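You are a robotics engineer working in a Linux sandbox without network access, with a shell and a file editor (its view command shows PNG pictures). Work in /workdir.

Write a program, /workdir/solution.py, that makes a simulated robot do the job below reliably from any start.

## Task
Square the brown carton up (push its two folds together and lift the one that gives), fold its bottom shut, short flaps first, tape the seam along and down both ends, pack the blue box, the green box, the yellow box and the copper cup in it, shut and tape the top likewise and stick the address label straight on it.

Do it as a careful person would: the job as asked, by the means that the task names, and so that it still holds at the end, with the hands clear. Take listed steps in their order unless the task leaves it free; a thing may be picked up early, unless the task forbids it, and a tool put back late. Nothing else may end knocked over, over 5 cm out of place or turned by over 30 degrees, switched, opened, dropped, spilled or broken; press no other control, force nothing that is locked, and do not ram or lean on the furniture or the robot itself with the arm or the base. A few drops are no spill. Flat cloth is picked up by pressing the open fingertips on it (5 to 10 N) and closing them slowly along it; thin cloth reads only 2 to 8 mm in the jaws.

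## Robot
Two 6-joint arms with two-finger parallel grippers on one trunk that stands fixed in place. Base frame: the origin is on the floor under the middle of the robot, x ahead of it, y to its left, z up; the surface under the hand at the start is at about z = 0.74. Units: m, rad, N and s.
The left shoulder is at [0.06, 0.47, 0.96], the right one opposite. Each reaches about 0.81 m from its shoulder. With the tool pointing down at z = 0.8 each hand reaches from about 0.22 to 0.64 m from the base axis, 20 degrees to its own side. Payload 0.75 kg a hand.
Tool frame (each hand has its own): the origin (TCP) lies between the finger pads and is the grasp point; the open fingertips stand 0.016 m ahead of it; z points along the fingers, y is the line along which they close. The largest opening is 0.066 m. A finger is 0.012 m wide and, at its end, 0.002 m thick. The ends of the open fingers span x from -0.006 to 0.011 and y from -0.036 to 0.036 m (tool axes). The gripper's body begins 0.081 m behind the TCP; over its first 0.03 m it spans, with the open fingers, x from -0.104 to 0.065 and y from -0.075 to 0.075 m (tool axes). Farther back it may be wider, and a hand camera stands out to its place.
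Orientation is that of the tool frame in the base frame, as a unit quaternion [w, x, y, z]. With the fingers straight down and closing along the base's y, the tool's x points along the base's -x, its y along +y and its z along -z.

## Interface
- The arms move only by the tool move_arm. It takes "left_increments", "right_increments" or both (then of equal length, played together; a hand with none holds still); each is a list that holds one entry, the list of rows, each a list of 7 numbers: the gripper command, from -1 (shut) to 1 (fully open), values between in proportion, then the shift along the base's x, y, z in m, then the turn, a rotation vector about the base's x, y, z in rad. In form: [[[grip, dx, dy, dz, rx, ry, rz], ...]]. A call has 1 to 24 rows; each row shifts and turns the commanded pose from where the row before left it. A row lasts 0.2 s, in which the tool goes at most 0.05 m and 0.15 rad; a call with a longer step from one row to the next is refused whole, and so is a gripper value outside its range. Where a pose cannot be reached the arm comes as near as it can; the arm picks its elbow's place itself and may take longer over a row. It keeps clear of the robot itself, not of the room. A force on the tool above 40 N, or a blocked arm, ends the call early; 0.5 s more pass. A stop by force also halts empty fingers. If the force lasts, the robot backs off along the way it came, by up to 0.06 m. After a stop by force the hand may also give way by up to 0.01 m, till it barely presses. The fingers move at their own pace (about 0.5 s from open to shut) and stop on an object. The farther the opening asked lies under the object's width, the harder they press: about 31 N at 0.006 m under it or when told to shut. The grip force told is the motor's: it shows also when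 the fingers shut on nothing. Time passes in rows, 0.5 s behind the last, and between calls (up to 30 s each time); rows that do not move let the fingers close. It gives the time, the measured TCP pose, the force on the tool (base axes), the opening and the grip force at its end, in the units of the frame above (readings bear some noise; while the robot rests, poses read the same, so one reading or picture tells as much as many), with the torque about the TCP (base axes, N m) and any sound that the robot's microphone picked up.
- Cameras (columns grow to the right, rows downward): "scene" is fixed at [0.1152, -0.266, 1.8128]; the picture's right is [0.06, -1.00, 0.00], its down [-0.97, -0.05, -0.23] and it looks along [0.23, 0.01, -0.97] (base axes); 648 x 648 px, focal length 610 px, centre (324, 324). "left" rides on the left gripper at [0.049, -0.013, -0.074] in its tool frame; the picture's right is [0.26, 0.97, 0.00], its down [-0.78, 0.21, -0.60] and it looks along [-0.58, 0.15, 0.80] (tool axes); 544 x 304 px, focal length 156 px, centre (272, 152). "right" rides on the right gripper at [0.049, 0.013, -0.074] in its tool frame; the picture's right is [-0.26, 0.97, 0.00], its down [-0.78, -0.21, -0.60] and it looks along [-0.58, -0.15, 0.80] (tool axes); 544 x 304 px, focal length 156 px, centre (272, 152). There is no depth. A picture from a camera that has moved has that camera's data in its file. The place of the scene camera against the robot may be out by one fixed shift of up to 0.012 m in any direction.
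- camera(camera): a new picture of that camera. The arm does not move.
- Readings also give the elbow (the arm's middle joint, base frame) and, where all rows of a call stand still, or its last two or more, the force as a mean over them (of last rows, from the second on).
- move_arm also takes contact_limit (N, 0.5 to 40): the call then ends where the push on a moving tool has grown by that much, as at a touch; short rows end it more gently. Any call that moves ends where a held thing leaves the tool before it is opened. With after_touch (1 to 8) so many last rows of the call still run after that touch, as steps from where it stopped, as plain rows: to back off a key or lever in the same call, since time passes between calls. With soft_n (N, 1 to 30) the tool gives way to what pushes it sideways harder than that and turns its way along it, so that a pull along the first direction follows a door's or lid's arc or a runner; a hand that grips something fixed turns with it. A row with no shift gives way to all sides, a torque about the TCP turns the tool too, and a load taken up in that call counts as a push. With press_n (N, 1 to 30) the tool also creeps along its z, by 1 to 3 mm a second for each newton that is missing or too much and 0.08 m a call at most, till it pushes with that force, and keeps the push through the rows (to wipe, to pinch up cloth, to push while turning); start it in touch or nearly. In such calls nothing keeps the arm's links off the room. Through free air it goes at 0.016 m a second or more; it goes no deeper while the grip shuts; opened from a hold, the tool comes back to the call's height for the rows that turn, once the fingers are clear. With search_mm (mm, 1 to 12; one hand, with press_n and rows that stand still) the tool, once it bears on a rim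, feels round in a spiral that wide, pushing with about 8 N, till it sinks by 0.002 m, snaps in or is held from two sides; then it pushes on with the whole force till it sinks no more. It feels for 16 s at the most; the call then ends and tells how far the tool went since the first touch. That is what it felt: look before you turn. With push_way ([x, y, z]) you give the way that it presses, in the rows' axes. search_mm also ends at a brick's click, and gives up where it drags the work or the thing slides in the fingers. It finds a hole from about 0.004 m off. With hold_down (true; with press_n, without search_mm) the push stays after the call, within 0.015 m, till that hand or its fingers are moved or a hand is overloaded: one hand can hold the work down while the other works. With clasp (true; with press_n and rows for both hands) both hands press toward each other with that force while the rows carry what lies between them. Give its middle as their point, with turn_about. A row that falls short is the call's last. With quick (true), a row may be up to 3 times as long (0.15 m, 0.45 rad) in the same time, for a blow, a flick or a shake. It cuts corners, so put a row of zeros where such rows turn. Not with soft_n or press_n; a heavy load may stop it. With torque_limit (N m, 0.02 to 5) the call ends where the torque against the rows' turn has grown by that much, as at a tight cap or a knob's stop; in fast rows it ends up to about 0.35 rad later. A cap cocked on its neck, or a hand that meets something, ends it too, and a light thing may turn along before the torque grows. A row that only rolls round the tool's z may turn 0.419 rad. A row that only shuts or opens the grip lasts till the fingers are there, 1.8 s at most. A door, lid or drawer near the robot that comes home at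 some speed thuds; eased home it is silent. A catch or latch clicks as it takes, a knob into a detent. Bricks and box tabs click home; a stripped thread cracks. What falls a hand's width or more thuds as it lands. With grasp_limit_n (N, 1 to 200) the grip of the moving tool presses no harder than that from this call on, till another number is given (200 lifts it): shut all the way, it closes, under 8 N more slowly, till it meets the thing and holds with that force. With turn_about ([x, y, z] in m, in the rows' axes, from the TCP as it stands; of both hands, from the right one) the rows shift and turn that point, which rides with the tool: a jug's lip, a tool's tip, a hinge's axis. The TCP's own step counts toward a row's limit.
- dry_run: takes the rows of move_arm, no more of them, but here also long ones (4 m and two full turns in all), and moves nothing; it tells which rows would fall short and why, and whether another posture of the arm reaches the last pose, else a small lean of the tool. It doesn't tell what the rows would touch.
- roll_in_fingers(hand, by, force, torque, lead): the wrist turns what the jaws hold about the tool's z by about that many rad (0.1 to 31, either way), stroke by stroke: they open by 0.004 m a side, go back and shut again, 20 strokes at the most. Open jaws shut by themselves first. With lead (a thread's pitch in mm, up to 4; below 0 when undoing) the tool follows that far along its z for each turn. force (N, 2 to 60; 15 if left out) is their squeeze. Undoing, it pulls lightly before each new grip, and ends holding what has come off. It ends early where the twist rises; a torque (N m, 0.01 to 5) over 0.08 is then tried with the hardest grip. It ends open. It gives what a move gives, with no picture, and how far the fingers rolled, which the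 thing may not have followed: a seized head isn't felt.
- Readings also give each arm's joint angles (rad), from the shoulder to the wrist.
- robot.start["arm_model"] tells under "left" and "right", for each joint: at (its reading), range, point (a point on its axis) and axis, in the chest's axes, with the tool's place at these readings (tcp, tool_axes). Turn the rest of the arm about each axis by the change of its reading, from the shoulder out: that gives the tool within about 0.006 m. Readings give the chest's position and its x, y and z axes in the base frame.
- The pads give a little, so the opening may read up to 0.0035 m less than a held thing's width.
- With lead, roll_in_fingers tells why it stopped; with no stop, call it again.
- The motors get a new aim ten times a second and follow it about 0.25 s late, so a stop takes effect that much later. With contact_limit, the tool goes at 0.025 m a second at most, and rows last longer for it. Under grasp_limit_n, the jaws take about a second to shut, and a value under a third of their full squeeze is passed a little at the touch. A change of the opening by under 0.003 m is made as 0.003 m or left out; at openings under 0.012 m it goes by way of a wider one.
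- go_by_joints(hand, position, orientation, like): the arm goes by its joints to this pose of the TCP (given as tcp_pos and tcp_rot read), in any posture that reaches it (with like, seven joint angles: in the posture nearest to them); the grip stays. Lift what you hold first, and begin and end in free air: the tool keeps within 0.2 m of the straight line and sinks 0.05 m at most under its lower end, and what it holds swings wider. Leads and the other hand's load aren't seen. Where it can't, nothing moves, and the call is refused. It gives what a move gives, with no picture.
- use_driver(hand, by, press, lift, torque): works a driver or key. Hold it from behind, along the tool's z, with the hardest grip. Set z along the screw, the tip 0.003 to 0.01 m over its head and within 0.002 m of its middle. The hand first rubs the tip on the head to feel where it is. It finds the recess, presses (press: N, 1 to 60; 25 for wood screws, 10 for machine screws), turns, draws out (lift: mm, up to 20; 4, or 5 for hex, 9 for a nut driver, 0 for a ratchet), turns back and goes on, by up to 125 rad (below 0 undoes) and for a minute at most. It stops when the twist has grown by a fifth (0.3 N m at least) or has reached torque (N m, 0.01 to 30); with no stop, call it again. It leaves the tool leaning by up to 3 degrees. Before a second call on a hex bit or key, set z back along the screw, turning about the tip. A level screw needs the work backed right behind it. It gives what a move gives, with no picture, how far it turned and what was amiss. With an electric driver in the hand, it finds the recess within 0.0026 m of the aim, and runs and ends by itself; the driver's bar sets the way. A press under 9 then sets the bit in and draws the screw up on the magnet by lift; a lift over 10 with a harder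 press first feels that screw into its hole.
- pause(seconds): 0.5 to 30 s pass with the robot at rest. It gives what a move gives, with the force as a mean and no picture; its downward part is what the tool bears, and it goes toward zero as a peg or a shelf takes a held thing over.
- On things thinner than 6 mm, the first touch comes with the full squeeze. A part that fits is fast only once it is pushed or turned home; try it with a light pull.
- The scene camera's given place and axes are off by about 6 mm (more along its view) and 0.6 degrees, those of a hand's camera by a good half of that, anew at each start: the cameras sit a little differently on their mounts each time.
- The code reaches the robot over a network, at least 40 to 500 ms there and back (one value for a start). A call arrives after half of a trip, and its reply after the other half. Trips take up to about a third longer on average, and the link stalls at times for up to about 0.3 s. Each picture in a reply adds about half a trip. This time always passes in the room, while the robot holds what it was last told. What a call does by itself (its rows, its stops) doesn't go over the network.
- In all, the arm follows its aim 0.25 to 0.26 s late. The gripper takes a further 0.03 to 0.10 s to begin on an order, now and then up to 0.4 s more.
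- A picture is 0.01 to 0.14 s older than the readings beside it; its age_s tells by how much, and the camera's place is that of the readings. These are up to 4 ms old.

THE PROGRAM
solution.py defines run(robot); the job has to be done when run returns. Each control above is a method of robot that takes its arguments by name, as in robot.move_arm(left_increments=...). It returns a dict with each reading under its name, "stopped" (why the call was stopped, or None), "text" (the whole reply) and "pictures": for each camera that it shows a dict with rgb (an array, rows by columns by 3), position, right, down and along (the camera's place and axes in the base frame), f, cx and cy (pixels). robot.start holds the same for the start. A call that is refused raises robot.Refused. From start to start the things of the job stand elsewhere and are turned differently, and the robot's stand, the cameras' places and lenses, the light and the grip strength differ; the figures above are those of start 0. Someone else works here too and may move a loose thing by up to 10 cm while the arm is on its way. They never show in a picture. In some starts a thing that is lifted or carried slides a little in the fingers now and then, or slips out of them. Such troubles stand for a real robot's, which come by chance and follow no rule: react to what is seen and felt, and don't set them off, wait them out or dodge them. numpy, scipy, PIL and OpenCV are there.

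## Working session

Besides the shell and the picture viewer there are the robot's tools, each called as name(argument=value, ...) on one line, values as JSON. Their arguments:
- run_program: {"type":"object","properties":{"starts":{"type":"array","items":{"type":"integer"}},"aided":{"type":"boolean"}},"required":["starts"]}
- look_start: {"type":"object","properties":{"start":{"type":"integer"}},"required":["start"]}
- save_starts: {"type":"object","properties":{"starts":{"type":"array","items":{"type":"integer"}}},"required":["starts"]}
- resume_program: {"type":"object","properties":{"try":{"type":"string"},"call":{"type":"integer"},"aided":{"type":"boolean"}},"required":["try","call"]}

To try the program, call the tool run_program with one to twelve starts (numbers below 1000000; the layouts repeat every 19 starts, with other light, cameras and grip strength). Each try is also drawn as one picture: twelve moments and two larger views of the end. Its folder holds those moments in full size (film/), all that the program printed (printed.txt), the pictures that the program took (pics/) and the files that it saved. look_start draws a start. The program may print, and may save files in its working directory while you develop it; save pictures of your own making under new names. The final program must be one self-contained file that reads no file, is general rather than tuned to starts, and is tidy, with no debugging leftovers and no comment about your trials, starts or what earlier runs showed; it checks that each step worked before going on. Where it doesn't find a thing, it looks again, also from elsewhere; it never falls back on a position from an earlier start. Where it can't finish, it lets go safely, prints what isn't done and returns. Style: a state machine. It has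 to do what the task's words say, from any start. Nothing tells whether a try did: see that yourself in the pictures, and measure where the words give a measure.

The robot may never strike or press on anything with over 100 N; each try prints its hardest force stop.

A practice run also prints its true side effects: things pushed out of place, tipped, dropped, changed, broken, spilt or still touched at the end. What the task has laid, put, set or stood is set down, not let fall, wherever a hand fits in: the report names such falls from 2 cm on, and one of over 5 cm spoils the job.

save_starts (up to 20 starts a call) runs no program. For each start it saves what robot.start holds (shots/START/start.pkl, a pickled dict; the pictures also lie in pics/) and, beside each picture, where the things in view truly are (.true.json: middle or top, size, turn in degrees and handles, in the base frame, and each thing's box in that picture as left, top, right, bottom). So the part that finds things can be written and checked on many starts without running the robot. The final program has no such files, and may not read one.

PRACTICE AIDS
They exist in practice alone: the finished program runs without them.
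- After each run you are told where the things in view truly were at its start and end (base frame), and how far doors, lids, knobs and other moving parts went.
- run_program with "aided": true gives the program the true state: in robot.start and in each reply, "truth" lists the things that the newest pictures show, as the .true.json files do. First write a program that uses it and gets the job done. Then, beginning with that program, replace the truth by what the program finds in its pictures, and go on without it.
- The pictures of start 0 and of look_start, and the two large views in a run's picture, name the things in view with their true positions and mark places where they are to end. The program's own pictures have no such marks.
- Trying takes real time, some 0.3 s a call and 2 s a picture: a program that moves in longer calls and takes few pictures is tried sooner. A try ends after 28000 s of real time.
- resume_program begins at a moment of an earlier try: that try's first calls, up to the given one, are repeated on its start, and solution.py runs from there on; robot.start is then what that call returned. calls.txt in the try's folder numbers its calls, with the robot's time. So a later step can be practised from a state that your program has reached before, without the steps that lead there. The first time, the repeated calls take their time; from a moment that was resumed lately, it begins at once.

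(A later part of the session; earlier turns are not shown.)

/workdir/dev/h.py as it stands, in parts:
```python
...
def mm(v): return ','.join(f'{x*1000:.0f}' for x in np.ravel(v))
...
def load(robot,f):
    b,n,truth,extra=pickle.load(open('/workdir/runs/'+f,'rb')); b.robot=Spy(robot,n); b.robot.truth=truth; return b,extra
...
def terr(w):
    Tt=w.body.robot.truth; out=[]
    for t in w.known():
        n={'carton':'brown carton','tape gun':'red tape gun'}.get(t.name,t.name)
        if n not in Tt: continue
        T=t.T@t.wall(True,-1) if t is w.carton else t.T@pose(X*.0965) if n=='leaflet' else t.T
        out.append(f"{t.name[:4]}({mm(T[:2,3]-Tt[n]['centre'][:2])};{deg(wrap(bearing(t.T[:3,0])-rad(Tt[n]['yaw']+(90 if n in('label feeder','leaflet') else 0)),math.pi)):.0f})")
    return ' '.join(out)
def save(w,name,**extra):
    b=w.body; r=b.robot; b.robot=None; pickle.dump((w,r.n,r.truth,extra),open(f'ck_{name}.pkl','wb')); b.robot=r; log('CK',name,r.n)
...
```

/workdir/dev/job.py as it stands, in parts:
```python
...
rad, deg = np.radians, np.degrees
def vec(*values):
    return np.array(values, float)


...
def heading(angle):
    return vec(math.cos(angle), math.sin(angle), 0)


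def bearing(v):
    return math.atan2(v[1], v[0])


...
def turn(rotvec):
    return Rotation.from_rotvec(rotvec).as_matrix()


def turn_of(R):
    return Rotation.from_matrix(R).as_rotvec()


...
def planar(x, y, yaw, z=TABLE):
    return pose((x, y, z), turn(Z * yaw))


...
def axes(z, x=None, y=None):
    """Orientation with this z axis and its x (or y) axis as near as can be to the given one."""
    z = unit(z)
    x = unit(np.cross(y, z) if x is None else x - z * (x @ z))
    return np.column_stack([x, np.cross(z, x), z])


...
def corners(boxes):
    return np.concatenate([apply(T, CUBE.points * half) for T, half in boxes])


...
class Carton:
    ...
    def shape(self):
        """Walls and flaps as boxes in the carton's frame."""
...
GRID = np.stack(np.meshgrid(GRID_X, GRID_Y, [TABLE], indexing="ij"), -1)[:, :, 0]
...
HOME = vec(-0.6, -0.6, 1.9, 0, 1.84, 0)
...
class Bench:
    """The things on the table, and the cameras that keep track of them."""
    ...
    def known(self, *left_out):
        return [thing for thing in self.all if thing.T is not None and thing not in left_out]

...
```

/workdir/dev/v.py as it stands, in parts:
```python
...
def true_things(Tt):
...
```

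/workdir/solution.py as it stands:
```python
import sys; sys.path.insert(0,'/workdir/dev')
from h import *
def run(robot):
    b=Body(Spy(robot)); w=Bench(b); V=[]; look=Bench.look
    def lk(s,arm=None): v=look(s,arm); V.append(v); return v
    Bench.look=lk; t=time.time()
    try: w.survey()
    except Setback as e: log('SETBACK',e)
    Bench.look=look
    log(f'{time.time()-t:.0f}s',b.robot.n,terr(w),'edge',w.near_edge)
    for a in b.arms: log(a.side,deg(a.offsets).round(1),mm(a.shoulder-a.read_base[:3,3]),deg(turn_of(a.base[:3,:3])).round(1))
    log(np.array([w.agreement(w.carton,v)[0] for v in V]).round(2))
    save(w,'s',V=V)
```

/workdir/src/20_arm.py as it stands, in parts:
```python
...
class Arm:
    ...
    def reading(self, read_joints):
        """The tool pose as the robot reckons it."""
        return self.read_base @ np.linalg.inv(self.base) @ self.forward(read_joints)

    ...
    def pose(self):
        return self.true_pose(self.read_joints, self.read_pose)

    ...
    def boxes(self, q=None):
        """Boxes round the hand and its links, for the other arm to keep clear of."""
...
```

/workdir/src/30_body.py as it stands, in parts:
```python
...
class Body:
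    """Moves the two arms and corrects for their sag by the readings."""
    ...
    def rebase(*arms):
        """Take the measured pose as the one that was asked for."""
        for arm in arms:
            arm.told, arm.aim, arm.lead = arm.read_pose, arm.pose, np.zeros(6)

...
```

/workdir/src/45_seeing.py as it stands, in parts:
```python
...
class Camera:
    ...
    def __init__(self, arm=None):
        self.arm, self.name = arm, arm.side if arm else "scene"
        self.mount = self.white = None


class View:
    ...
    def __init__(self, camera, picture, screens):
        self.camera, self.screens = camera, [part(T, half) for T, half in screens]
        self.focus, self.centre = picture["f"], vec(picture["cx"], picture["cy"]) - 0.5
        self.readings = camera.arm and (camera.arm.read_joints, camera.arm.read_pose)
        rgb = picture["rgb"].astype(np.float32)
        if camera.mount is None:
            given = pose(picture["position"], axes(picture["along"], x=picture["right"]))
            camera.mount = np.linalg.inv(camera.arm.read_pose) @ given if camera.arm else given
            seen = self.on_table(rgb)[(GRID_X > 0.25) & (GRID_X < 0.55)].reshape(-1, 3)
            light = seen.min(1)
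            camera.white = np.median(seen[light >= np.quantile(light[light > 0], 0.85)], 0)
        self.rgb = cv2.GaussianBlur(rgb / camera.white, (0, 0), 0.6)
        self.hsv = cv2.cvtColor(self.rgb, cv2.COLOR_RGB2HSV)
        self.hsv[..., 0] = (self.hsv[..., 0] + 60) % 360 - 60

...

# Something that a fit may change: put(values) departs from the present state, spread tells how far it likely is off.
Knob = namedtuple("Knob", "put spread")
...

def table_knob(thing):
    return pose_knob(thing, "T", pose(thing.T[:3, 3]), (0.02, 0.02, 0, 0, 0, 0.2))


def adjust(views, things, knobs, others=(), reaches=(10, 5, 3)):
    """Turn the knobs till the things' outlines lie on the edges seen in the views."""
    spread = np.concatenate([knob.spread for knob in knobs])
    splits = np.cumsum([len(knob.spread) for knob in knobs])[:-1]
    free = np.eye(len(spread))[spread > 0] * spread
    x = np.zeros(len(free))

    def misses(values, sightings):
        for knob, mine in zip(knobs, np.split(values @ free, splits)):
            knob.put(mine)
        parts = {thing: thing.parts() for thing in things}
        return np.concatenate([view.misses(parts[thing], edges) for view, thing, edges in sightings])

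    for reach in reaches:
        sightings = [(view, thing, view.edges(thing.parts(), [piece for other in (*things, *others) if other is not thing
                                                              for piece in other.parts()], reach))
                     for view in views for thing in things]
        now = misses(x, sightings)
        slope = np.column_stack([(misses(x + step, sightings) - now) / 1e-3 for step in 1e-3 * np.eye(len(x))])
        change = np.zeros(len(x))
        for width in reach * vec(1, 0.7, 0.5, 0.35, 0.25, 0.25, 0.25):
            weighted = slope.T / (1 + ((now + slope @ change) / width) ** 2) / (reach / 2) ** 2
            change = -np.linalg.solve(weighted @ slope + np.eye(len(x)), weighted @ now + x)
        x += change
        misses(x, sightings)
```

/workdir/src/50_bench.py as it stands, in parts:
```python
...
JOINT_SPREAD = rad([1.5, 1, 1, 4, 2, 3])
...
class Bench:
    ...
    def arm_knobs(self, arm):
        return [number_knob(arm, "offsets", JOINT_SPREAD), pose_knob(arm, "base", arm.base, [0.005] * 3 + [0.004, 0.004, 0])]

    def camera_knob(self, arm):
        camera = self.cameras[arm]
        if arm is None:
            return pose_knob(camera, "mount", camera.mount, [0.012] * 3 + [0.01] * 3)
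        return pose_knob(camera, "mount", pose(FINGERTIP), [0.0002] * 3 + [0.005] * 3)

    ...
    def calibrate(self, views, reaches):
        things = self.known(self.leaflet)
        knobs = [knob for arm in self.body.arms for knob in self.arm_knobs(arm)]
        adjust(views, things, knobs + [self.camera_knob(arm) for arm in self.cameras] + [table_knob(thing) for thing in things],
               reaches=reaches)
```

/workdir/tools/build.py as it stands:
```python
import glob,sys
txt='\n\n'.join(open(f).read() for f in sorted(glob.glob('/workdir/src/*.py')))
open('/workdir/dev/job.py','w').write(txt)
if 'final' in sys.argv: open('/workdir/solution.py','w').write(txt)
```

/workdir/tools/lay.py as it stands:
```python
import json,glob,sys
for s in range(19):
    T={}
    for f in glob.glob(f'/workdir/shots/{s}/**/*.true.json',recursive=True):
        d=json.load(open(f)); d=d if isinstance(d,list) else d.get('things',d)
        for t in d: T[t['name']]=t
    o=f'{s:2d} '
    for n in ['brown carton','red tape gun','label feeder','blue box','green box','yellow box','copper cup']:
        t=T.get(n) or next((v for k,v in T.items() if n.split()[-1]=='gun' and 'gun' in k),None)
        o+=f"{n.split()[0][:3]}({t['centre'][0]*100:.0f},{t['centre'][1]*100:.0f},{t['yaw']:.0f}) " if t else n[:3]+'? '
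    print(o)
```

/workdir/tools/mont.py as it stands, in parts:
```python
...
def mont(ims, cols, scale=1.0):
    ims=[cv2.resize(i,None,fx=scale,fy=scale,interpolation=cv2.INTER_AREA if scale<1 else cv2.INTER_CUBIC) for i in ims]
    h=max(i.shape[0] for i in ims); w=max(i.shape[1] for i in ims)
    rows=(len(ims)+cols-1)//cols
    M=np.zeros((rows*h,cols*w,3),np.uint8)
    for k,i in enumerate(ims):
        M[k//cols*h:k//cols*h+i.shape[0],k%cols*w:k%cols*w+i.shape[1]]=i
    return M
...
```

run_program(starts=[30,6], aided=true)

```text
start 30: the program ran to its end; ended at 145 s after 94 calls; force stops 0; side effects: none; picture: runs/080_start30/film.png
truly, at the start (base frame, m): brown carton middle [0.329, -0.091, 0.742], turned -60.0 degrees; blue box middle [0.467, 0.103, 0.756], turned 11.0 degrees; brown carton inside top [0.291, -0.113, 0.818], turned -60.0 degrees; green box middle [0.312, 0.284, 0.754], turned 156.0 degrees; yellow box middle [0.325, 0.145, 0.752], turned 127.0 degrees; copper cup middle [0.24, 0.16, 0.761], turned -77.0 degrees; address label middle [0.443, 0.242, 0.815], turned -108.0 degrees; brown carton left wall middle [0.312, -0.061, 0.748], turned to 2.0 degrees (shut 90.0, open 0.0); brown carton left top flap middle [0.385, -0.018, 0.748], turned to 0.0 degrees (shut 90.0, open 0.0); brown carton left bottom flap middle [0.238, -0.103, 0.748], turned to 0.0 degrees (shut 90.0, open 0.0); brown carton front top flap middle [0.406, -0.047, 0.742], turned to 0.0 degrees (shut 90.0, open 0.0); brown carton front bottom flap middle [0.252, -0.136, 0.742], turned to 0.0 degrees (shut 90.0, open 0.0); brown carton back wall middle [0.404, -0.221, 0.751], turned to 178.0 degrees (shut 90.0, open 0.0); brown carton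 back top flap middle [0.481, -0.177, 0.751], turned to 0.0 degrees (shut 90.0, open 0.0); brown carton back bottom flap middle [0.327, -0.265, 0.751], turned to 0.0 degrees (shut 90.0, open 0.0); label feeder middle [0.468, 0.234, 0.777], turned -108.0 degrees
truly, at the end (base frame, m): brown carton middle [0.329, -0.091, 0.742], turned -60.0 degrees; blue box middle [0.467, 0.103, 0.756], turned 11.0 degrees; brown carton inside top [0.291, -0.113, 0.818], turned -60.0 degrees; green box middle [0.312, 0.284, 0.754], turned 156.0 degrees; yellow box middle [0.325, 0.145, 0.752], turned 127.0 degrees; copper cup middle [0.24, 0.16, 0.761], turned -77.0 degrees; address label middle [0.443, 0.242, 0.815], turned -108.0 degrees
truly, parts that move: brown carton left wall turns from 90 (shut) to 0 (open) degrees: 2 at the start, 2 to 2 on the way, 2 at the end; brown carton left top flap turns from 90 (shut) to 0 (open) degrees: 0 at the start, 0 to 0 on the way, 0 at the end; brown carton left bottom flap turns from 90 (shut) to 0 (open) degrees: 0 at the start, 0 to 0 on the way, 0 at the end; brown carton front top flap turns from 90 (shut) to 0 (open) degrees: 0 at the start, 0 to 0 on the way, 0 at the end; brown carton front bottom flap turns from 90 (shut) to 0 (open) degrees: 0 at the start, 0 to 0 on the way, 0 at the end; brown carton back wall turns from 90 (shut) to 0 (open) degrees: 178 at the start, 178 to 178 on the way, 178 at the end; brown carton back top flap turns from 90 (shut) to 0 (open) degrees: 0 at the start, 0 to 0 on the way, 0 at the end; brown carton back bottom flap turns from 90 (shut) to 0 (open) degrees: 0 at the start, 0 to 0 on the way, 0 at the end

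start 6: the program ran to its end; ended at 131 s after 106 calls; force stops 0; side effects: none; picture: runs/080_start6/film.png
truly, at the start (base frame, m): brown carton middle [0.404, -0.076, 0.742], turned -85.0 degrees; blue box middle [0.508, 0.161, 0.756], turned -2.0 degrees; brown carton inside top [0.359, -0.08, 0.818], turned -85.0 degrees; green box middle [0.279, 0.096, 0.754], turned -139.0 degrees; yellow box middle [0.394, 0.172, 0.752], turned 152.0 degrees; copper cup middle [0.222, 0.193, 0.761], turned -90.0 degrees; address label middle [0.4, 0.306, 0.815], turned -93.0 degrees; brown carton left bottom flap middle [0.316, -0.048, 0.748], turned to 0.0 degrees (shut 90.0, open 0.0); brown carton front bottom flap middle [0.315, -0.084, 0.742], turned to 0.0 degrees (shut 90.0, open 0.0); brown carton left wall middle [0.401, -0.041, 0.748], turned to 2.0 degrees (shut 90.0, open 0.0); label feeder middle [0.426, 0.305, 0.777], turned -93.0 degrees; brown carton back bottom flap middle [0.328, -0.233, 0.751], turned to 0.0 degrees (shut 90.0, open 0.0); brown carton back wall middle [0.416, -0.225, 0.751], turned to 178.0 degrees (shut 90.0, open 0.0); brown carton left top flap middle [0.486, -0.034, 0.748], turned to 0.0 degrees (shut 90.0, open 0.0); brown carton front top flap middle [0.492, -0.069, 0.742], turned to 0.0 degrees (shut 90.0, open 0.0); brown carton back top flap middle [0.505, -0.218, 0.751], turned to 0.0 degrees (shut 90.0, open 0.0)
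truly, at the end (base frame, m): brown carton middle [0.404, -0.076, 0.742], turned -85.0 degrees; blue box middle [0.508, 0.161, 0.756], turned -2.0 degrees; brown carton inside top [0.359, -0.08, 0.818], turned -85.0 degrees; green box middle [0.279, 0.096, 0.754], turned -139.0 degrees; yellow box middle [0.394, 0.172, 0.752], turned 152.0 degrees; copper cup middle [0.222, 0.193, 0.761], turned -90.0 degrees; address label middle [0.4, 0.306, 0.815], turned -93.0 degrees; red tape gun middle [0.375, -0.423, 0.769], turned 1.0 degrees
truly, parts that move: brown carton left bottom flap turns from 90 (shut) to 0 (open) degrees: 0 at the start, 0 to 0 on the way, 0 at the end; brown carton front bottom flap turns from 90 (shut) to 0 (open) degrees: 0 at the start, 0 to 0 on the way, 0 at the end; brown carton left wall turns from 90 (shut) to 0 (open) degrees: 2 at the start, 2 to 2 on the way, 2 at the end; brown carton back bottom flap turns from 90 (shut) to 0 (open) degrees: 0 at the start, 0 to 0 on the way, 0 at the end; brown carton back wall turns from 90 (shut) to 0 (open) degrees: 178 at the start, 178 to 178 on the way, 178 at the end; brown carton left top flap turns from 90 (shut) to 0 (open) degrees: 0 at the start, 0 to 0 on the way, 0 at the end; brown carton front top flap turns from 90 (shut) to 0 (open) degrees: 0 at the start, 0 to 0 on the way, 0 at the end; brown carton back top flap turns from 90 (shut) to 0 (open) degrees: 0 at the start, 0 to 0 on the way, 0 at the end
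```

```bash
cd /workdir; for d in $(ls -d runs/*|tail -2); do echo $d; cat $d/log.txt; done
```

```text
runs/080_start30
71s 94 cart(22,-3;0) leaf(27,-3;-2) labe(19,-1;1) tape(24,-1;1) gree(19,-3;1) yell(20,-3;1) blue(22,-1;1) copp(18,-3;-81) edge 0.2160000000000001
left [-0.9  0.1  0.2  1.5  0.2 -3. ] 18,-4,-1 [-0.2 -0.  -0. ]
right [-2.9 -0.3  0.2 10.  -2.4 -1.9] 15,-12,-1 [ 0.5 -0.   0. ]
[0.93 0.94 0.83 0.82 0.94 0.91 0.89 0.85 0.98 0.87 0.95 0.94 0.98 0.84 0.86 0.9  1.   0.94 1.   0.97 0.96 0.95]
CK s 94
runs/080_start6
70s 106 cart(5,-1;-0) leaf(11,-4;-2) labe(6,1;0) tape(4,-1;0) gree(5,0;0) yell(6,1;1) blue(7,0;-0) copp(4,1;-77) edge 0.2000000000000001
left [-0.3  0.1 -0.1  1.   1.5 -0.9] 10,2,1 [-0.2  0.2 -0. ]
right [ 0.4 -0.  -0.3 -1.4 -1.5  1.1] -3,1,-1 [-0.2  0.2  0. ]
[0.96 0.94 0.92 0.87 0.85 0.96 0.96 0.83 0.91 0.92 0.99 0.85 0.92 0.94 0.96 0.95 0.99 0.89 0.91 0.67 0.94 0.96]
CK s 106
```

```bash
cd /workdir; python3 - <<'E'
p='/workdir/src/45_seeing.py'; s=open(p).read()
a=s.index('# Something that a fit may change'); b=s.index('def table_knob')
s=s[:a]+'''# Something that a fit may change: put(values) sets it, now holds its present values, spread tells how large they likely are.
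Knob = namedtuple("Knob", "put now spread")


def number_knob(owner, name, spread, expected):
    return Knob(lambda values: setattr(owner, name, expected + values.reshape(np.shape(expected))),
                np.atleast_1d(getattr(owner, name) - expected), np.atleast_1d(spread))


def pose_knob(owner, name, frame, spread, expected=None):
    """Shifts along and turns about the axes of the frame, away from the expected pose (or the present one)."""
    present = np.linalg.inv(frame) @ getattr(owner, name)
    start = present if expected is None else np.linalg.inv(frame) @ expected
    now = present @ np.linalg.inv(start)
    return Knob(lambda values: setattr(owner, name, frame @ pose(values[:3], turn(values[3:])) @ start),
                np.r_[now[:3, 3], turn_of(now[:3, :3])], np.array(spread))


'''+s[b:]
s=s.replace('''    free = np.eye(len(spread))[spread > 0] * spread
    x = np.zeros(len(free))
''','''    free = np.diag(spread)[spread > 0]
    x = np.concatenate([knob.now for knob in knobs])[spread > 0] / spread[spread > 0]
''')
s=s.replace("        self.mount = self.white = None","        self.mount = self.given = self.white = None")
s=s.replace("            camera.mount = np.linalg.inv(camera.arm.read_pose) @ given if camera.arm else given","            camera.mount = camera.given = np.linalg.inv(camera.arm.read_pose) @ given if camera.arm else given")
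open(p,'w').write(s)
p='/workdir/src/50_bench.py'; s=open(p).read()
s=s.replace('''        return [number_knob(arm, "offsets", JOINT_SPREAD), pose_knob(arm, "base", arm.base, [0.005] * 3 + [0.004, 0.004, 0])]''','''        return [number_knob(arm, "offsets", JOINT_SPREAD, np.zeros(6)),
                pose_knob(arm, "base", arm.read_base, [0.004] * 3 + [0.003, 0.003, 0], arm.read_base)]''')
s=s.replace('''camera.mount, [0.012] * 3 + [0.01] * 3)''','''camera.given, [0.01] * 3 + [0.01] * 3, camera.given)''')
open(p,'w').write(s)
p='/workdir/src/45_seeing.py'; s=open(p).read()
s=s.replace("(0.02, 0.02, 0, 0, 0, 0.2))","(0.04, 0.04, 0, 0, 0, 0.2))")
open(p,'w').write(s)
E
python3 tools/build.py; cat > /tmp/t10.py <<'E'
import sys,os; os.chdir('/tmp'); sys.path.insert(0,'/workdir/dev'); from h import *
for f in ('080_start30','080_start6'):
    w,n,truth,ex=pickle.load(open(f'/workdir/runs/{f}/ck_s.pkl','rb')); b=w.body
    class R: pass
    b.robot=R(); b.robot.truth=truth; V=ex['V'][:-1]
    for c in w.cameras.values(): c.given=c.mount
    import json
    P=json.load(open(f'/workdir/runs/{f}/pics/'+sorted(x for x in os.listdir(f'/workdir/runs/{f}/pics') if x.endswith('scene.json'))[0])); P=P.get('camera',P)
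    w.cameras[None].given=pose(P['position'],axes(np.array(P['along']),x=np.array(P['right'])))
    t=time.time(); w.calibrate(V,(5,3,3)); print(f'{time.time()-t:.0f}s',terr(w))
    for a in b.arms: print(a.side,deg(a.offsets).round(1),mm(a.shoulder-a.read_base[:3,3]),deg(turn_of(a.base[:3,:3])).round(1))
E
python3 /tmp/t10.py; for r in 019 020 022 023; do echo "#### $r"; cat runs/${r}_start6/solution.py; done
```

```text
9s cart(6,5;0) leaf(27,-3;-2) labe(3,7;1) tape(10,7;1) gree(3,5;1) yell(4,5;1) blue(6,7;1) copp(3,5;-78)
left [-1.   0.1  0.1  1.5  0.3 -3. ] 2,3,-0 [-0.1 -0.   0. ]
right [-2.8 -0.3  0.2 10.  -2.4 -1.8] 0,-4,-0 [0.4 0.  0. ]
9s cart(3,0;0) leaf(11,-4;-2) labe(1,2;1) tape(5,0;1) gree(2,0;1) yell(2,2;1) blue(3,3;0) copp(0,1;-75)
left [-0.8  0.1 -0.1  1.   1.5 -0.9] 4,0,1 [-0.2  0.1  0. ]
right [ 0.8 -0.  -0.3 -1.4 -1.5  1.1] -2,-1,-2 [-0.1  0.1  0. ]
#### 019
import sys; sys.path.insert(0,'/workdir/dev')
from lib import *
def run(robot):
    b=Bot(robot,ck='/workdir/runs/014_start6/ck_0.pkl')
    u,v,LF,RF=flat_geo(b)
    def FL(t): t=rad(t); return frame(u*math.sin(t)-Z*math.cos(t),x=-u)
    RL=FL(18); tl=V(0,0,.016)
    t=rad(30); RR=frame(-u*math.sin(t)-Z*math.cos(t),x=-v); tr=V(0,-.034*np.sign(RR[2,1]),.016)
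    pr=RF+u*.014-RR@tr; pl=LF-u*.014-RL@tl
    f=lambda s='':b.log(b.n,s,f"{b.last['clock']:.0f}",mm(tipof(b,'left',tl)-LF),'|',mm(tipof(b,'right',tr)-RF),'|',ff(b.F('left')),'|',ff(b.F('right')),(b.last['stopped'] or '')[:30],lw(b))
    mv(b,right=(pr+Z*.05,RR,1),left=(pl+Z*.05,RL,-1)); mv(b,right=(pr+Z*.025,RR),left=(pl+Z*.02,RL),fix=2)
    feel(b,'left',-Z); f(); p=feel(b,'right',-Z); f()
    pr[2]=p[2]+.008
    mv(b,right=(pr+Z*.01,RR)); mv(b,right=(pr,RR),fix=4,tol=.0005); f()
    for i in range(12):
        by(b,right=-u*.004,fix=2,mask=u,tol=.0005); f()
        if (b.pose('right')[0]-nom(b,'right')[0])@u>.004: break
    p0=b.pose('right')[0]; b.ck('a')
    for i in range(5):
        by(b,right=-u*.003+Z*.009); see(b); f()
    if lw(b)<5: return
    for th in (22,28,36,45,55,62):
        a=rad(th); mv(b,right=(p0+u*(.15*math.cos(a)-.15-.004)+Z*(.15*math.sin(a)-.005),RR),v=.01); see(b); f(th)
    see(b,'a'); b.ck('b')
    by(b,right=u*.03+Z*.02); see(b); f(); b.call('pause',seconds=10); see(b,'b'); f(); b.ck('c')
#### 020
import sys; sys.path.insert(0,'/workdir/dev')
from lib import *
def run(robot):
    b=Bot(robot,ck='/workdir/runs/019_start6/ck_b.pkl')
    u,v,LF,RF=flat_geo(b)
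    RR=nom(b,'right')[1]; tr=V(0,-.034*np.sign(RR[2,1]),.016); tl=V(0,0,.016)
    def FL(t): t=rad(t); return frame(u*math.sin(t)-Z*math.cos(t),x=-u)
    def f(s=''):
        see(b); c=b.truth.get('brown carton',{})
        b.log(b.n,s,f"{b.last['clock']:.0f}",mm(tipof(b,'left',tl)-LF),'|',mm(tipof(b,'right',tr)-RF),'|',ff(b.F('left')),'|',ff(b.F('right')),(b.last['stopped'] or '')[:30],lw(b),c.get('centre'),c.get('tilt'))
    P=lambda th,e=0:LF+u*(.22+.15*math.cos(rad(th))+e)+Z*(.15*math.sin(rad(th))+.0035+.0035)-RR@tr
    for th in (50,40,30): mv(b,right=(P(th),RR),v=.015); f(th)
    by(b,right=u*.04); f('free'); b.call('pause',seconds=10); f('10s'); b.ck('a')
    # clear the items for the experiment, then a low flat fence
    by(b,left=Z*.1,v=.03); R=FL(0); mv(b,left=(V(.40,.11,.85),R,1)); by(b,left=-Z*.088,fix=1); by(b,left=Y*.03-X*.17,v=.02); by(b,left=Z*.1,v=.03); f('cleared')
    u,v,LF,RF=flat_geo(b)
    RL=FL(52); mv(b,left=(LF-u*.006+Z*.05-RL@tl,RL,-1)); by(b,left=-Z*.04,fix=2); f()
    th0=lw(b); mv(b,right=(P(th0,.02),RR),fix=1); mv(b,right=(P(th0,0),RR),fix=1); b.ck('b')
    for th in np.arange(th0+10,91,10): mv(b,right=(P(th,-.006),RR),v=.015); f(th)
    mv(b,right=(P(90,-.006),RR),v=.015); f(90); see(b,'a'); b.ck('c')
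    for th in (80,70,60,50): mv(b,right=(P(th,.012),RR),v=.015); f(th)
    by(b,right=u*.04); f('free'); b.call('pause',seconds=10); f('10s'); see(b,'b'); b.ck('d')
#### 022
import sys; sys.path.insert(0,'/workdir/dev')
from lib import *
def run(robot):
    b=Bot(robot,ck='/workdir/runs/019_start6/ck_b.pkl')
    u,v,LF,RF=flat_geo(b)
    RR=nom(b,'right')[1]; tr=V(0,-.034*np.sign(RR[2,1]),.016); tl=V(0,0,.016)
    def FL(t): t=rad(t); return frame(u*math.sin(t)-Z*math.cos(t),x=-u)
    def f(s=''):
        see(b); c=b.truth.get('brown carton',{})
        b.log(b.n,s,f"{b.last['clock']:.0f}",mm(tipof(b,'left',tl)-LF),'|',mm(tipof(b,'right',tr)-RF),'|',ff(b.F('left')),'|',ff(b.F('right')),(b.last['stopped'] or '')[:30],lw(b),c.get('centre'),c.get('tilt'))
    by(b,left=Z*.014); by(b,left=u*.055,right=u*.055); f('shift')
    T=tipof(b,'left',tl); T[2]=.749
    mv(b,left=[(T-FL(t)@tl,FL(t)) for t in (25,32,39,46,52)],fix=2); f('tilt')
    u,v,LF,RF=flat_geo(b)
    P=lambda th,e=0,dz=0:LF+u*(.22+.15*math.cos(rad(th))+e)+Z*(.15*math.sin(rad(th))+.0035+.003+dz)-RR@tr
    for th in (65,75,85,90): mv(b,right=(P(th,-.003),RR),v=.015); f(th)
    see(b,'a'); b.ck('a')
    mv(b,right=(P(90,-.003,-.012),RR),v=.015); f('press')
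    by(b,left=-u*.08+Z*.06,v=.03); f('left away'); b.ck('b')
    for th in (100,110,120): mv(b,right=(P(th,-.003,-.012),RR),v=.015); f(th)
    see(b,'b'); b.ck('c')
    for th in (110,100,90): mv(b,right=(P(th,.003,-.005),RR),v=.015); f(th)
    by(b,right=u*.02+Z*.02); f('free'); by(b,right=u*.03+Z*.02); f('free'); b.call('pause',seconds=10); f('10s'); see(b,'c'); b.ck('d')
#### 023
import sys; sys.path.insert(0,'/workdir/dev')
from lib import *
def run(robot):
    b=Bot(robot,ck='/workdir/runs/022_start6/ck_c.pkl')
    u,v,LF,RF=flat_geo(b)
    RR=nom(b,'right')[1]; tr=V(0,-.034*np.sign(RR[2,1]),.016); tl=V(0,0,.016)
    def f(s=''):
        see(b); c=b.truth.get('brown carton',{})
        b.log(b.n,s,f"{b.last['clock']:.0f}",mm(tipof(b,'right',tr)-LF),'|',ff(b.F('right')),(b.last['stopped'] or '')[:30],b.truth['brown carton back wall']['now'],c.get('centre'),c.get('tilt'))
    P=lambda th,e=0,dz=0:LF+u*(.22+.15*math.cos(rad(th))+e)+Z*(.15*math.sin(rad(th))+.0035+.003+dz)-RR@tr
    by(b,left=Z*.08+Y*.08,v=.03)
    for i in range(2): b.call('pause',seconds=30)
    f('held')
    for th in (110,100,90): mv(b,right=(P(th,.003,-.002),RR),v=.015); f(th)
    by(b,right=u*.02+Z*.02); f('free'); by(b,right=u*.03+Z*.02); f('free'); b.call('pause',seconds=20); f('20s'); see(b,'a'); b.ck('a')
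    # press on the top and drag
    u,v,LF,RF=flat_geo(b); th0=180-b.truth['brown carton back wall']['now']
    RR=frame(-u*math.sin(rad(20))-Z*math.cos(rad(20)),x=u); tr=tl
    mv(b,right=(P(th0,-.03,.04),RR,1)); mv(b,right=(P(th0,-.03,.005),RR),fix=2); f()
    for th in np.arange(th0+8,152,10): mv(b,right=(P(th,-.03,-.005),RR),v=.015); f(th)
    see(b,'b'); b.ck('b')
    for t in np.arange(th-10,85,-10): mv(b,right=(P(t,-.03,0.0),RR),v=.015); f(t)
    by(b,right=Z*.04); f('free'); b.call('pause',seconds=20); f('20s'); see(b,'c'); b.ck('c')
```

```bash
cd /workdir; cut -c1-150 runs/019_start6/log.txt | sed -n '1,40p'; echo; cut -c1-150 runs/022_start6/log.txt; echo; cut -c1-150 runs/023_start6/log.txt; grep -n "def feel" -A14 dev/lib.py; python3 tools/lay.py | cut -c1-220
```

```text
12  17 0.1,13.3,3.0 | 1.8,-15.0,23.0 | -4,6,5 | -2,0,-1  2.0
14  20 0.1,13.1,3.0 | 1.7,-14.5,3.4 | -0,0,1 | -6,-3,10  2.0
19  24 0.1,13.0,3.1 | 1.6,-14.3,11.9 | -0,0,1 | 3,1,4  2.0
22  27 0.2,12.9,3.1 | 0.7,-9.6,10.7 | -1,-1,0 | -7,-1,2  2.0
25  29 0.2,12.9,3.1 | 1.2,-6.7,10.9 | 0,0,0 | 3,-1,1  2.0
28  32 0.2,12.8,3.1 | -0.3,-2.7,11.0 | 1,1,0 | 2,-0,1  2.0
31  34 0.2,12.8,3.1 | -1.7,0.9,10.7 | -1,-0,0 | -5,-1,1  2.0
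34  37 0.3,12.6,3.2 | -0.6,6.2,11.1 | -1,-0,1 | -2,-0,0  2.0
35  38 0.3,12.6,3.2 | -1.0,9.7,11.4 | -1,1,1 | -3,-3,0  2.0
36  38 0.3,12.6,3.2 | -1.7,13.5,11.5 | -0,-0,-1 | -4,-2,2  2.0
37  39 0.3,12.7,3.1 | -1.2,14.6,11.3 | -1,1,2 | -5,-5,1  2.0
40  42 1.0,13.6,3.0 | 0.1,15.4,11.1 | 2,-0,2 | 6,-5,1  2.0
CK a 40
42  42 1.6,14.1,3.1 | -1.8,16.0,12.2 | 1,2,3 | 6,-6,-7  2.0
44  43 2.2,14.7,2.9 | -2.6,16.9,20.2 | 1,2,3 | 4,-8,-7  2.0
46  44 2.9,15.4,3.1 | -3.1,18.0,28.1 | 0,3,4 | 3,-10,-6  2.0
48  45 3.3,15.9,3.1 | -3.5,18.9,36.6 | 1,4,5 | 4,-10,-6  2.3
50  46 3.4,16.7,3.0 | -4.1,20.6,44.3 | 1,4,5 | -0,-13,-6  10.7
52 22 47 3.5,16.8,3.0 | -4.3,24.0,51.4 | 1,3,4 | -0,-6,-6  15.1
54 28 48 3.5,16.9,3.0 | -0.7,25.9,66.9 | 1,3,5 | 0,-10,-6  14.2
56 36 50 3.5,17.0,3.0 | -2.0,40.0,84.9 | 2,2,3 | -0,-8,-5  32.1
58 45 51 3.5,17.1,3.0 | -2.1,53.9,104.4 | 1,3,2 | -1,-8,-2  41.6
60 55 53 3.5,17.2,3.0 | -2.1,74.4,123.7 | 0,3,3 | -1,-7,1  52.9
62 62 54 3.5,17.2,3.0 | -3.6,90.6,135.1 | 1,4,3 | -1,-6,2  60.9
63 a c[0.407, -0.059, 0.742] yaw-85.0 tilt0 kbf=0 ktf=0 kw=119 lbf=0 ltf=0 lw=61 rbf=-0 rtf=-0 rw=61
CK b 63
65  56 2.3,16.2,3.0 | -3.1,70.7,150.5 | 0,2,1 | 6,2,-3  42.3
67 b c[0.405, -0.061, 0.758] yaw-85.0 tilt8 kbf=0 ktf=0 kw=138 lbf=0 ltf=0 lw=42 rbf=-0 rtf=-0 rw=42
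67  66 1.9,15.3,3.1 | -4.1,69.5,151.6 | -0,1,2 | 5,2,-2  41.7
CK c 67

66 shift 57 8.1,-50.3,16.3 | -0.3,26.5,136.1 | -9,18,1 | 7,-1,2  64.6 [0.414, -0.11, 0.749] 4
70 tilt 61 9.0,-49.2,11.0 | -2.3,24.9,136.7 | -0,4,3 | 3,-1,0  64.9 [0.415, -0.111, 0.749] 4
72 65 62 -4.4,1.6,9.4 | -4.4,85.9,141.9 | -1,3,2 | -6,-3,-2  68.8 [0.414, -0.112, 0.748] 3
74 75 63 -4.7,1.6,9.2 | -5.6,111.6,153.0 | -1,3,3 | -7,-5,-1  79.3 [0.414, -0.113, 0.749] 3
76 85 64 -4.9,1.7,8.7 | -8.8,136.1,158.9 | -1,3,1 | -8,-6,1  88.8 [0.414, -0.113, 0.75] 3
78 90 65 -5.1,1.6,8.5 | -10.4,149.9,159.0 | -1,4,2 | -7,-6,1  94.5 [0.413, -0.113, 0.75] 3
79 a c[0.413, -0.113, 0.75] yaw-85.0 tilt3 ftf=0 kbf=0 ktf=0 kw=86 lbf=0 ltf=0 lw=94 rbf=-0 rtf=-0 rw=94
CK a 79
81 press 67 -5.7,1.2,8.6 | -6.4,153.2,155.5 | -3,3,1 | -0,-2,8  96.4 [0.416, -0.113, 0.749] 4
83 left away 68 -16.1,77.4,57.9 | -6.4,153.7,155.3 | 7,-6,-6 | -1,-1,9  93.0 [0.415, -0.113, 0.742] 0
CK b 83
85 100 70 -17.1,78.2,57.6 | -9.4,177.8,151.8 | 7,-6,-7 | -5,-4,6  102.6 [0.415, -0.113, 0.742] 0
87 110 71 -17.2,78.3,57.7 | -12.6,204.3,143.5 | 6,-5,-7 | -6,-3,5  113.5 [0.415, -0.113, 0.742] 0
89 120 72 -17.3,78.5,57.8 | -15.0,227.2,130.9 | 6,-5,-7 | -7,-5,2  123.6 [0.415, -0.113, 0.742] 0
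90 b c[0.415, -0.113, 0.742] yaw-83.0 tilt0 fbf=0 kbf=0 ktf=0 kw=56 lbf=0 ltf=0 lw=124 rbf=-0 rtf=-0 rw=124
CK c 90
92 110 74 -17.4,78.6,58.1 | -11.8,203.0,138.9 | 5,-5,-6 | 8,7,1  117.4 [0.418, -0.124, 0.742] 0
94 100 75 -17.3,78.7,58.3 | -8.9,178.8,148.6 | 5,-5,-6 | 6,6,4  107.3 [0.418, -0.124, 0.742] 0
96 90 76 -17.5,78.8,58.5 | -6.0,151.4,154.4 | 4,-5,-6 | 6,3,6  96.3 [0.418, -0.124, 0.742] 0
98 free 77 -17.5,78.9,58.7 | -8.2,129.6,164.0 | 5,-3,-6 | 5,3,-3  68.1 [0.416, -0.123, 0.742] 0
100 free 79 -17.3,79.2,58.9 | -6.0,98.8,183.1 | 4,-4,-5 | 1,2,-4  65.4 [0.416, -0.123, 0.742] 0
102 10s 90 -17.3,79.2,60.8 | -5.1,98.0,186.1 | 3,-2,-5 | 4,1,-3  65.4 [0.416, -0.123, 0.742] 0
103 c c[0.416, -0.123, 0.742] yaw-84.0 tilt0 kbf=0 ktf=0 kw=115 lbf=0 ltf=0 lw=65 rbf=-0 rtf=-0 rw=65
CK d 103

94 held 135 16.9,-136.5,128.6 | -1,0,4  54.9 [0.416, -0.113, 0.742] 0
96 110 136 23.2,-165.8,139.3 | 8,5,-1  62.8 [0.42, -0.126, 0.742] 0
98 100 137 26.5,-191.1,149.3 | 8,5,2  73.5 [0.42, -0.126, 0.742] 0
100 90 138 29.3,-216.2,154.3 | 6,5,4  83.5 [0.42, -0.126, 0.742] 0
102 free 140 29.4,-239.9,165.9 | 3,1,-5  100.6 [0.42, -0.126, 0.742] 0
104 free 141 33.6,-268.8,183.6 | -0,0,-4  101.5 [0.42, -0.126, 0.742] 0
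106 20s 162 35.6,-269.8,188.7 | 4,1,-2  101.5 [0.42, -0.126, 0.742] 0
107 a c[0.42, -0.126, 0.742] yaw-84.0 tilt0 kbf=0 ktf=0 kw=102 lbf=-0 ltf=-0 lw=78 rbf=0 rtf=0 rw=78
CK a 107
112  169 23.4,-217.7,159.4 | 4,-1,14  101.5 [0.42, -0.126, 0.742] 0
114 86.5 170 21.5,-196.8,162.5 | -7,-4,18  92.9 [0.42, -0.126, 0.742] 0
116 96.5 171 18.0,-168.3,161.0 | -4,-0,14  81.7 [0.42, -0.126, 0.742] 0
118 106.5 172 14.9,-140.4,154.0 | -3,1,14  70.3 [0.42, -0.126, 0.742] 0
120 116.5 174 10.0,-120.0,134.0 | -6,-3,4  53.3 [0.419, -0.145, 0.742] 0
122 126.5 175 8.5,-102.8,117.8 | -7,-7,5  45.0 [0.419, -0.144, 0.742] 0
124 136.5 176 15.1,-83.0,118.3 | -7,-12,20  45.0 [0.425, -0.124, 0.742] 0
126 146.5 177 19.6,-64.4,119.1 | -10,-19,34  45.0 [0.43, -0.105, 0.742] 0
127 b c[0.43, -0.104, 0.742] yaw-82.0 tilt0 fbf=0 ftf=0 kbf=0 ktf=0 kw=45 lw=135 rbf=0 rtf=0 rw=135
CK b 127
129 136.5 179 12.8,-68.8,118.6 | 7,10,13  45.0 [0.427, -0.108, 0.744] 2
131 126.5 180 8.6,-93.8,117.3 | 8,10,3  45.0 [0.42, -0.134, 0.742] 0
133 116.5 181 10.6,-120.5,123.1 | 8,7,-1  48.4 [0.421, -0.154, 0.742] 0
135 106.5 182 14.9,-146.5,132.4 | 9,6,-1  53.8 [0.424, -0.169, 0.742] 0
137 96.5 184 17.1,-170.9,139.9 | 9,6,-1  59.0 [0.424, -0.182, 0.742] 0
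139 86.5 185 20.9,-196.8,141.6 | 9,6,1  60.1 [0.427, -0.205, 0.742] 0
141 free 186 18.1,-199.9,173.6 | -1,-0,-6  87.8 [0.426, -0.205, 0.742] 0
143 20s 207 19.5,-198.8,179.4 | 2,2,-2  88.5 [0.426, -0.205, 0.742] 0
144 c c[0.426, -0.205, 0.742] yaw-78.0 tilt0 kbf=0 ktf=0 kw=88 lbf=-0 ltf=-0 lw=92 rbf=0 rtf=0 rw=92
CK c 144
222:def feel(b,h,d,dist=.04,lim=10.):
223-    """move along d until the hand stalls; returns measured pos"""
224-    d=unit(d); p0=b.pose(h)[0]
225-    while (b.pose(h)[0]-p0)@d<dist:
226-        r=by(b,**{h:d*(dist-(b.pose(h)[0]-p0)@d+.003)},v=.005,contact_limit=lim)
227-        if not r['stopped']: return None
228-        a=b.pose(h)[0]; by(b,**{h:d*.006},v=.003)
229-        if (b.pose(h)[0]-a)@d<.001: return b.pose(h)[0]
230-    return None
231-def gun(b): return next(t for n,t in b.truth.items() if 'gun' in n)
232-def gun_log(b,s=''):
233-    g=gun(b); p,R=b.pose('right')
234-    b.log(b.n,s,'gun c',g['centre'],g['yaw'],g['tilt'],'in tool: c',mm(R.T@(V(*g['centre'])-p)),'h',mm(R.T@(V(*g['handles'][0])-p)) if 'handles' in g else '','F',ff(b.F('right')),'M',b.last['right_moment'],'w',b.w('right'),b.last['right_gripper_force'],(b.last['stopped'] or '')[:60],b.last.get('sound','')[:80])
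235-def others(b,tag=''):
236-    known=('brown carton','blue box','green box','yellow box','copper cup','label feeder','red tape gun','address label','leaflet')
 0 bro(37,-26,-81) red(40,-60,6) lab(55,8,-94) blu(39,16,113) gre(29,-3,15) yel(39,-2,109) cop(24,6,165) 
 1 bro(39,-14,-94) red? lab(56,21,-77) blu(54,4,167) gre(36,3,-36) yel(37,27,140) cop(39,16,-117) 
 2 bro(42,-12,-90) red? lab(55,18,-90) blu(54,5,-13) gre(35,4,-15) yel(41,16,-107) cop(35,26,-135) 
 3 bro(37,-15,-79) red? lab(53,22,-77) blu(50,5,-140) gre(28,3,141) yel(40,18,-1) cop(27,13,-138) 
 4 bro(33,-16,-85) red? lab(59,16,-69) blu(55,-8,-82) gre(44,6,76) yel(32,27,68) cop(28,3,-85) 
 5 bro(39,-10,-83) red? lab(54,20,-56) blu(30,34,-96) gre(37,7,172) yel(42,25,-93) cop(30,20,-71) 
 6 bro(40,-8,-85) red? lab(43,30,-93) blu(51,16,-2) gre(28,10,-139) yel(39,17,152) cop(22,19,-90) 
 7 bro(38,-19,-98) red? lab(44,4,-56) blu(62,-5,-94) gre(52,23,71) yel(28,11,-110) cop(34,19,165) 
 8 bro(37,-12,-90) red? lab(50,18,-90) blu(53,5,-163) gre(34,5,-70) yel(25,4,107) cop(32,20,-57) 
 9 bro(33,-10,-105) red? lab(57,19,-101) blu(42,10,110) gre(29,10,-121) yel(43,23,97) cop(31,21,-137) 
10 bro? red? lab(50,18,-90) blu(52,4,-175) gre(26,4,-105) yel(42,4,67) cop(27,19,-23) 
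11 bro? red? lab(47,23,-108) blu(47,10,11) gre(31,28,156) yel(32,14,127) cop(24,16,-77) 
12 bro(32,-21,-83) red? lab(46,15,-76) blu(41,-3,-15) gre(28,-3,15) yel(54,-1,-147) cop(27,7,-95) 
13 bro? red? lab(51,20,-78) blu(49,7,-162) gre(24,-6,152) yel(30,11,99) cop(37,9,60) 
14 bro(34,-16,-84) red? lab(57,16,-101) blu(51,1,-86) gre(40,6,-164) yel(31,8,20) cop(44,19,-155) 
15 bro(34,-9,-80) red? lab(50,24,-90) blu(52,7,-102) gre(37,31,-122) yel(42,12,38) cop(29,18,-69) 
16 bro? red? lab? blu(60,-3,-68) gre(39,15,134) yel(43,-4,-155) cop(34,1,-29) 
17 bro? red? lab(56,14,-93) blu(53,-4,88) gre(27,16,-38) yel(43,13,121) cop(44,5,-86) 
18 bro(41,-18,-74) red? lab(49,16,-109) blu(43,3,6) gre(28,1,-62) yel(27,24,38) cop(28,12,110) 
```

```bash
cd /workdir; cat > dev/layouts.py <<'E'
from v import *
import json,glob
EDGE={1:.23,2:.235,7:.225,14:.24,16:.28}
def truth_of(s):
    Tt={}
    for f in glob.glob(f'/workdir/shots/{s}/pics/*.true.json'):
        j=json.load(open(f))
        for t in (j if isinstance(j,list) else j['things']): Tt[t['name']]=t
    for f in glob.glob('/workdir/runs/*/ck_s.pkl')+glob.glob('/workdir/runs/079*/data.pkl'):
        if int(f.split('start')[1].split('/')[0])%19==s:
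            d=pickle.load(open(f,'rb')); Tt.update(d['truth'] if isinstance(d,dict) else d[2])
    return Tt
class Fake:
    def __init__(s,start): s.start=start
def bench(s):
    Tt=truth_of(s); b=Body(Fake(pickle.load(open(f'/workdir/shots/{s}/start.pkl','rb')))); w=Bench(b); w.unknown=[]; w.near_edge=EDGE.get(s,.2)
    w.area=(GRID[...,0]>w.near_edge-.02)&(GRID[...,0]<.75)&(GRID[...,1]<.45)
    for a in b.arms: a.read_joints=HOME.copy(); a.read_pose=a.reading(HOME); b.rebase(a)
    if 'brown carton' not in Tt:
        f=Tt.get('brown carton left top flap') or Tt['brown carton back top flap']; yaw=bearing(-vec(*f['axis'])) if f['axis'][1]>0 else bearing(vec(*f['axis']))
        Tt['brown carton']=dict(centre=list(vec(*Tt['brown carton left wall']['centre'])+heading(yaw)*.035),yaw=deg(yaw))
    for n,d in(('red tape gun',None),('label feeder',None)):
        if n not in Tt: print(s,'no',n); Tt[n]=dict(centre=[.45,-.9 if 'gun' in n else .9,0],yaw=0)
    w.carton,w.items,w.feeder,w.gun=true_things(Tt); t=Tt['leaflet']; w.leaflet.T=planar(*t['centre'][:2],rad(t['yaw']+90))@pose(X*-.0965)
    return w
def plot(w,extra=(),sc=420):
    im=np.full((int(.7*sc),int(1.25*sc),3),235,np.uint8); px=lambda P:np.int32(np.stack([(.48-P[:,1])*sc,(.82-P[:,0])*sc],1))
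    cv2.line(im,*map(tuple,px(np.array([[w.near_edge,1],[w.near_edge,-1]]))),(0,0,0))
    for t,c in [(t,{'g':(0,160,0),'y':(220,200,0),'b':(0,60,220),'co':(200,90,30),'ca':(170,130,80),'t':(220,0,0)}.get(t.name[0] if t.name[0]!='c' else t.name[:2],(70,70,70))) for t in w.known()]:
        for B in t.boxes(): cv2.fillConvexPoly(im,cv2.convexHull(px(corners([B]))),c)
    for B,c in extra: cv2.polylines(im,[cv2.convexHull(px(corners([B])))],True,c)
    return im
if __name__=='__main__':
    W=[bench(s) for s in range(19)]; pickle.dump(W,open('/workdir/dev/layouts.pkl','wb'))
    Image.fromarray(mont([plot(w,sc=310) for w in W],4)).save('/workdir/view/a.png')
E
cd dev && python3 layouts.py
```

```text
Traceback (most recent call last):
  File "/workdir/dev/layouts.py", line 34, in <module>
    W=[bench(s) for s in range(19)]; pickle.dump(W,open('/workdir/dev/layouts.pkl','wb'))
       ~~~~~^^^
  File "/workdir/dev/layouts.py", line 24, in bench
    w.carton,w.items,w.feeder,w.gun=true_things(Tt); t=Tt['leaflet']; w.leaflet.T=planar(*t['centre'][:2],rad(t['yaw']+90))@pose(X*-.0965)
                                                       ~~^^^^^^^^^^^
KeyError: 'leaflet'
```

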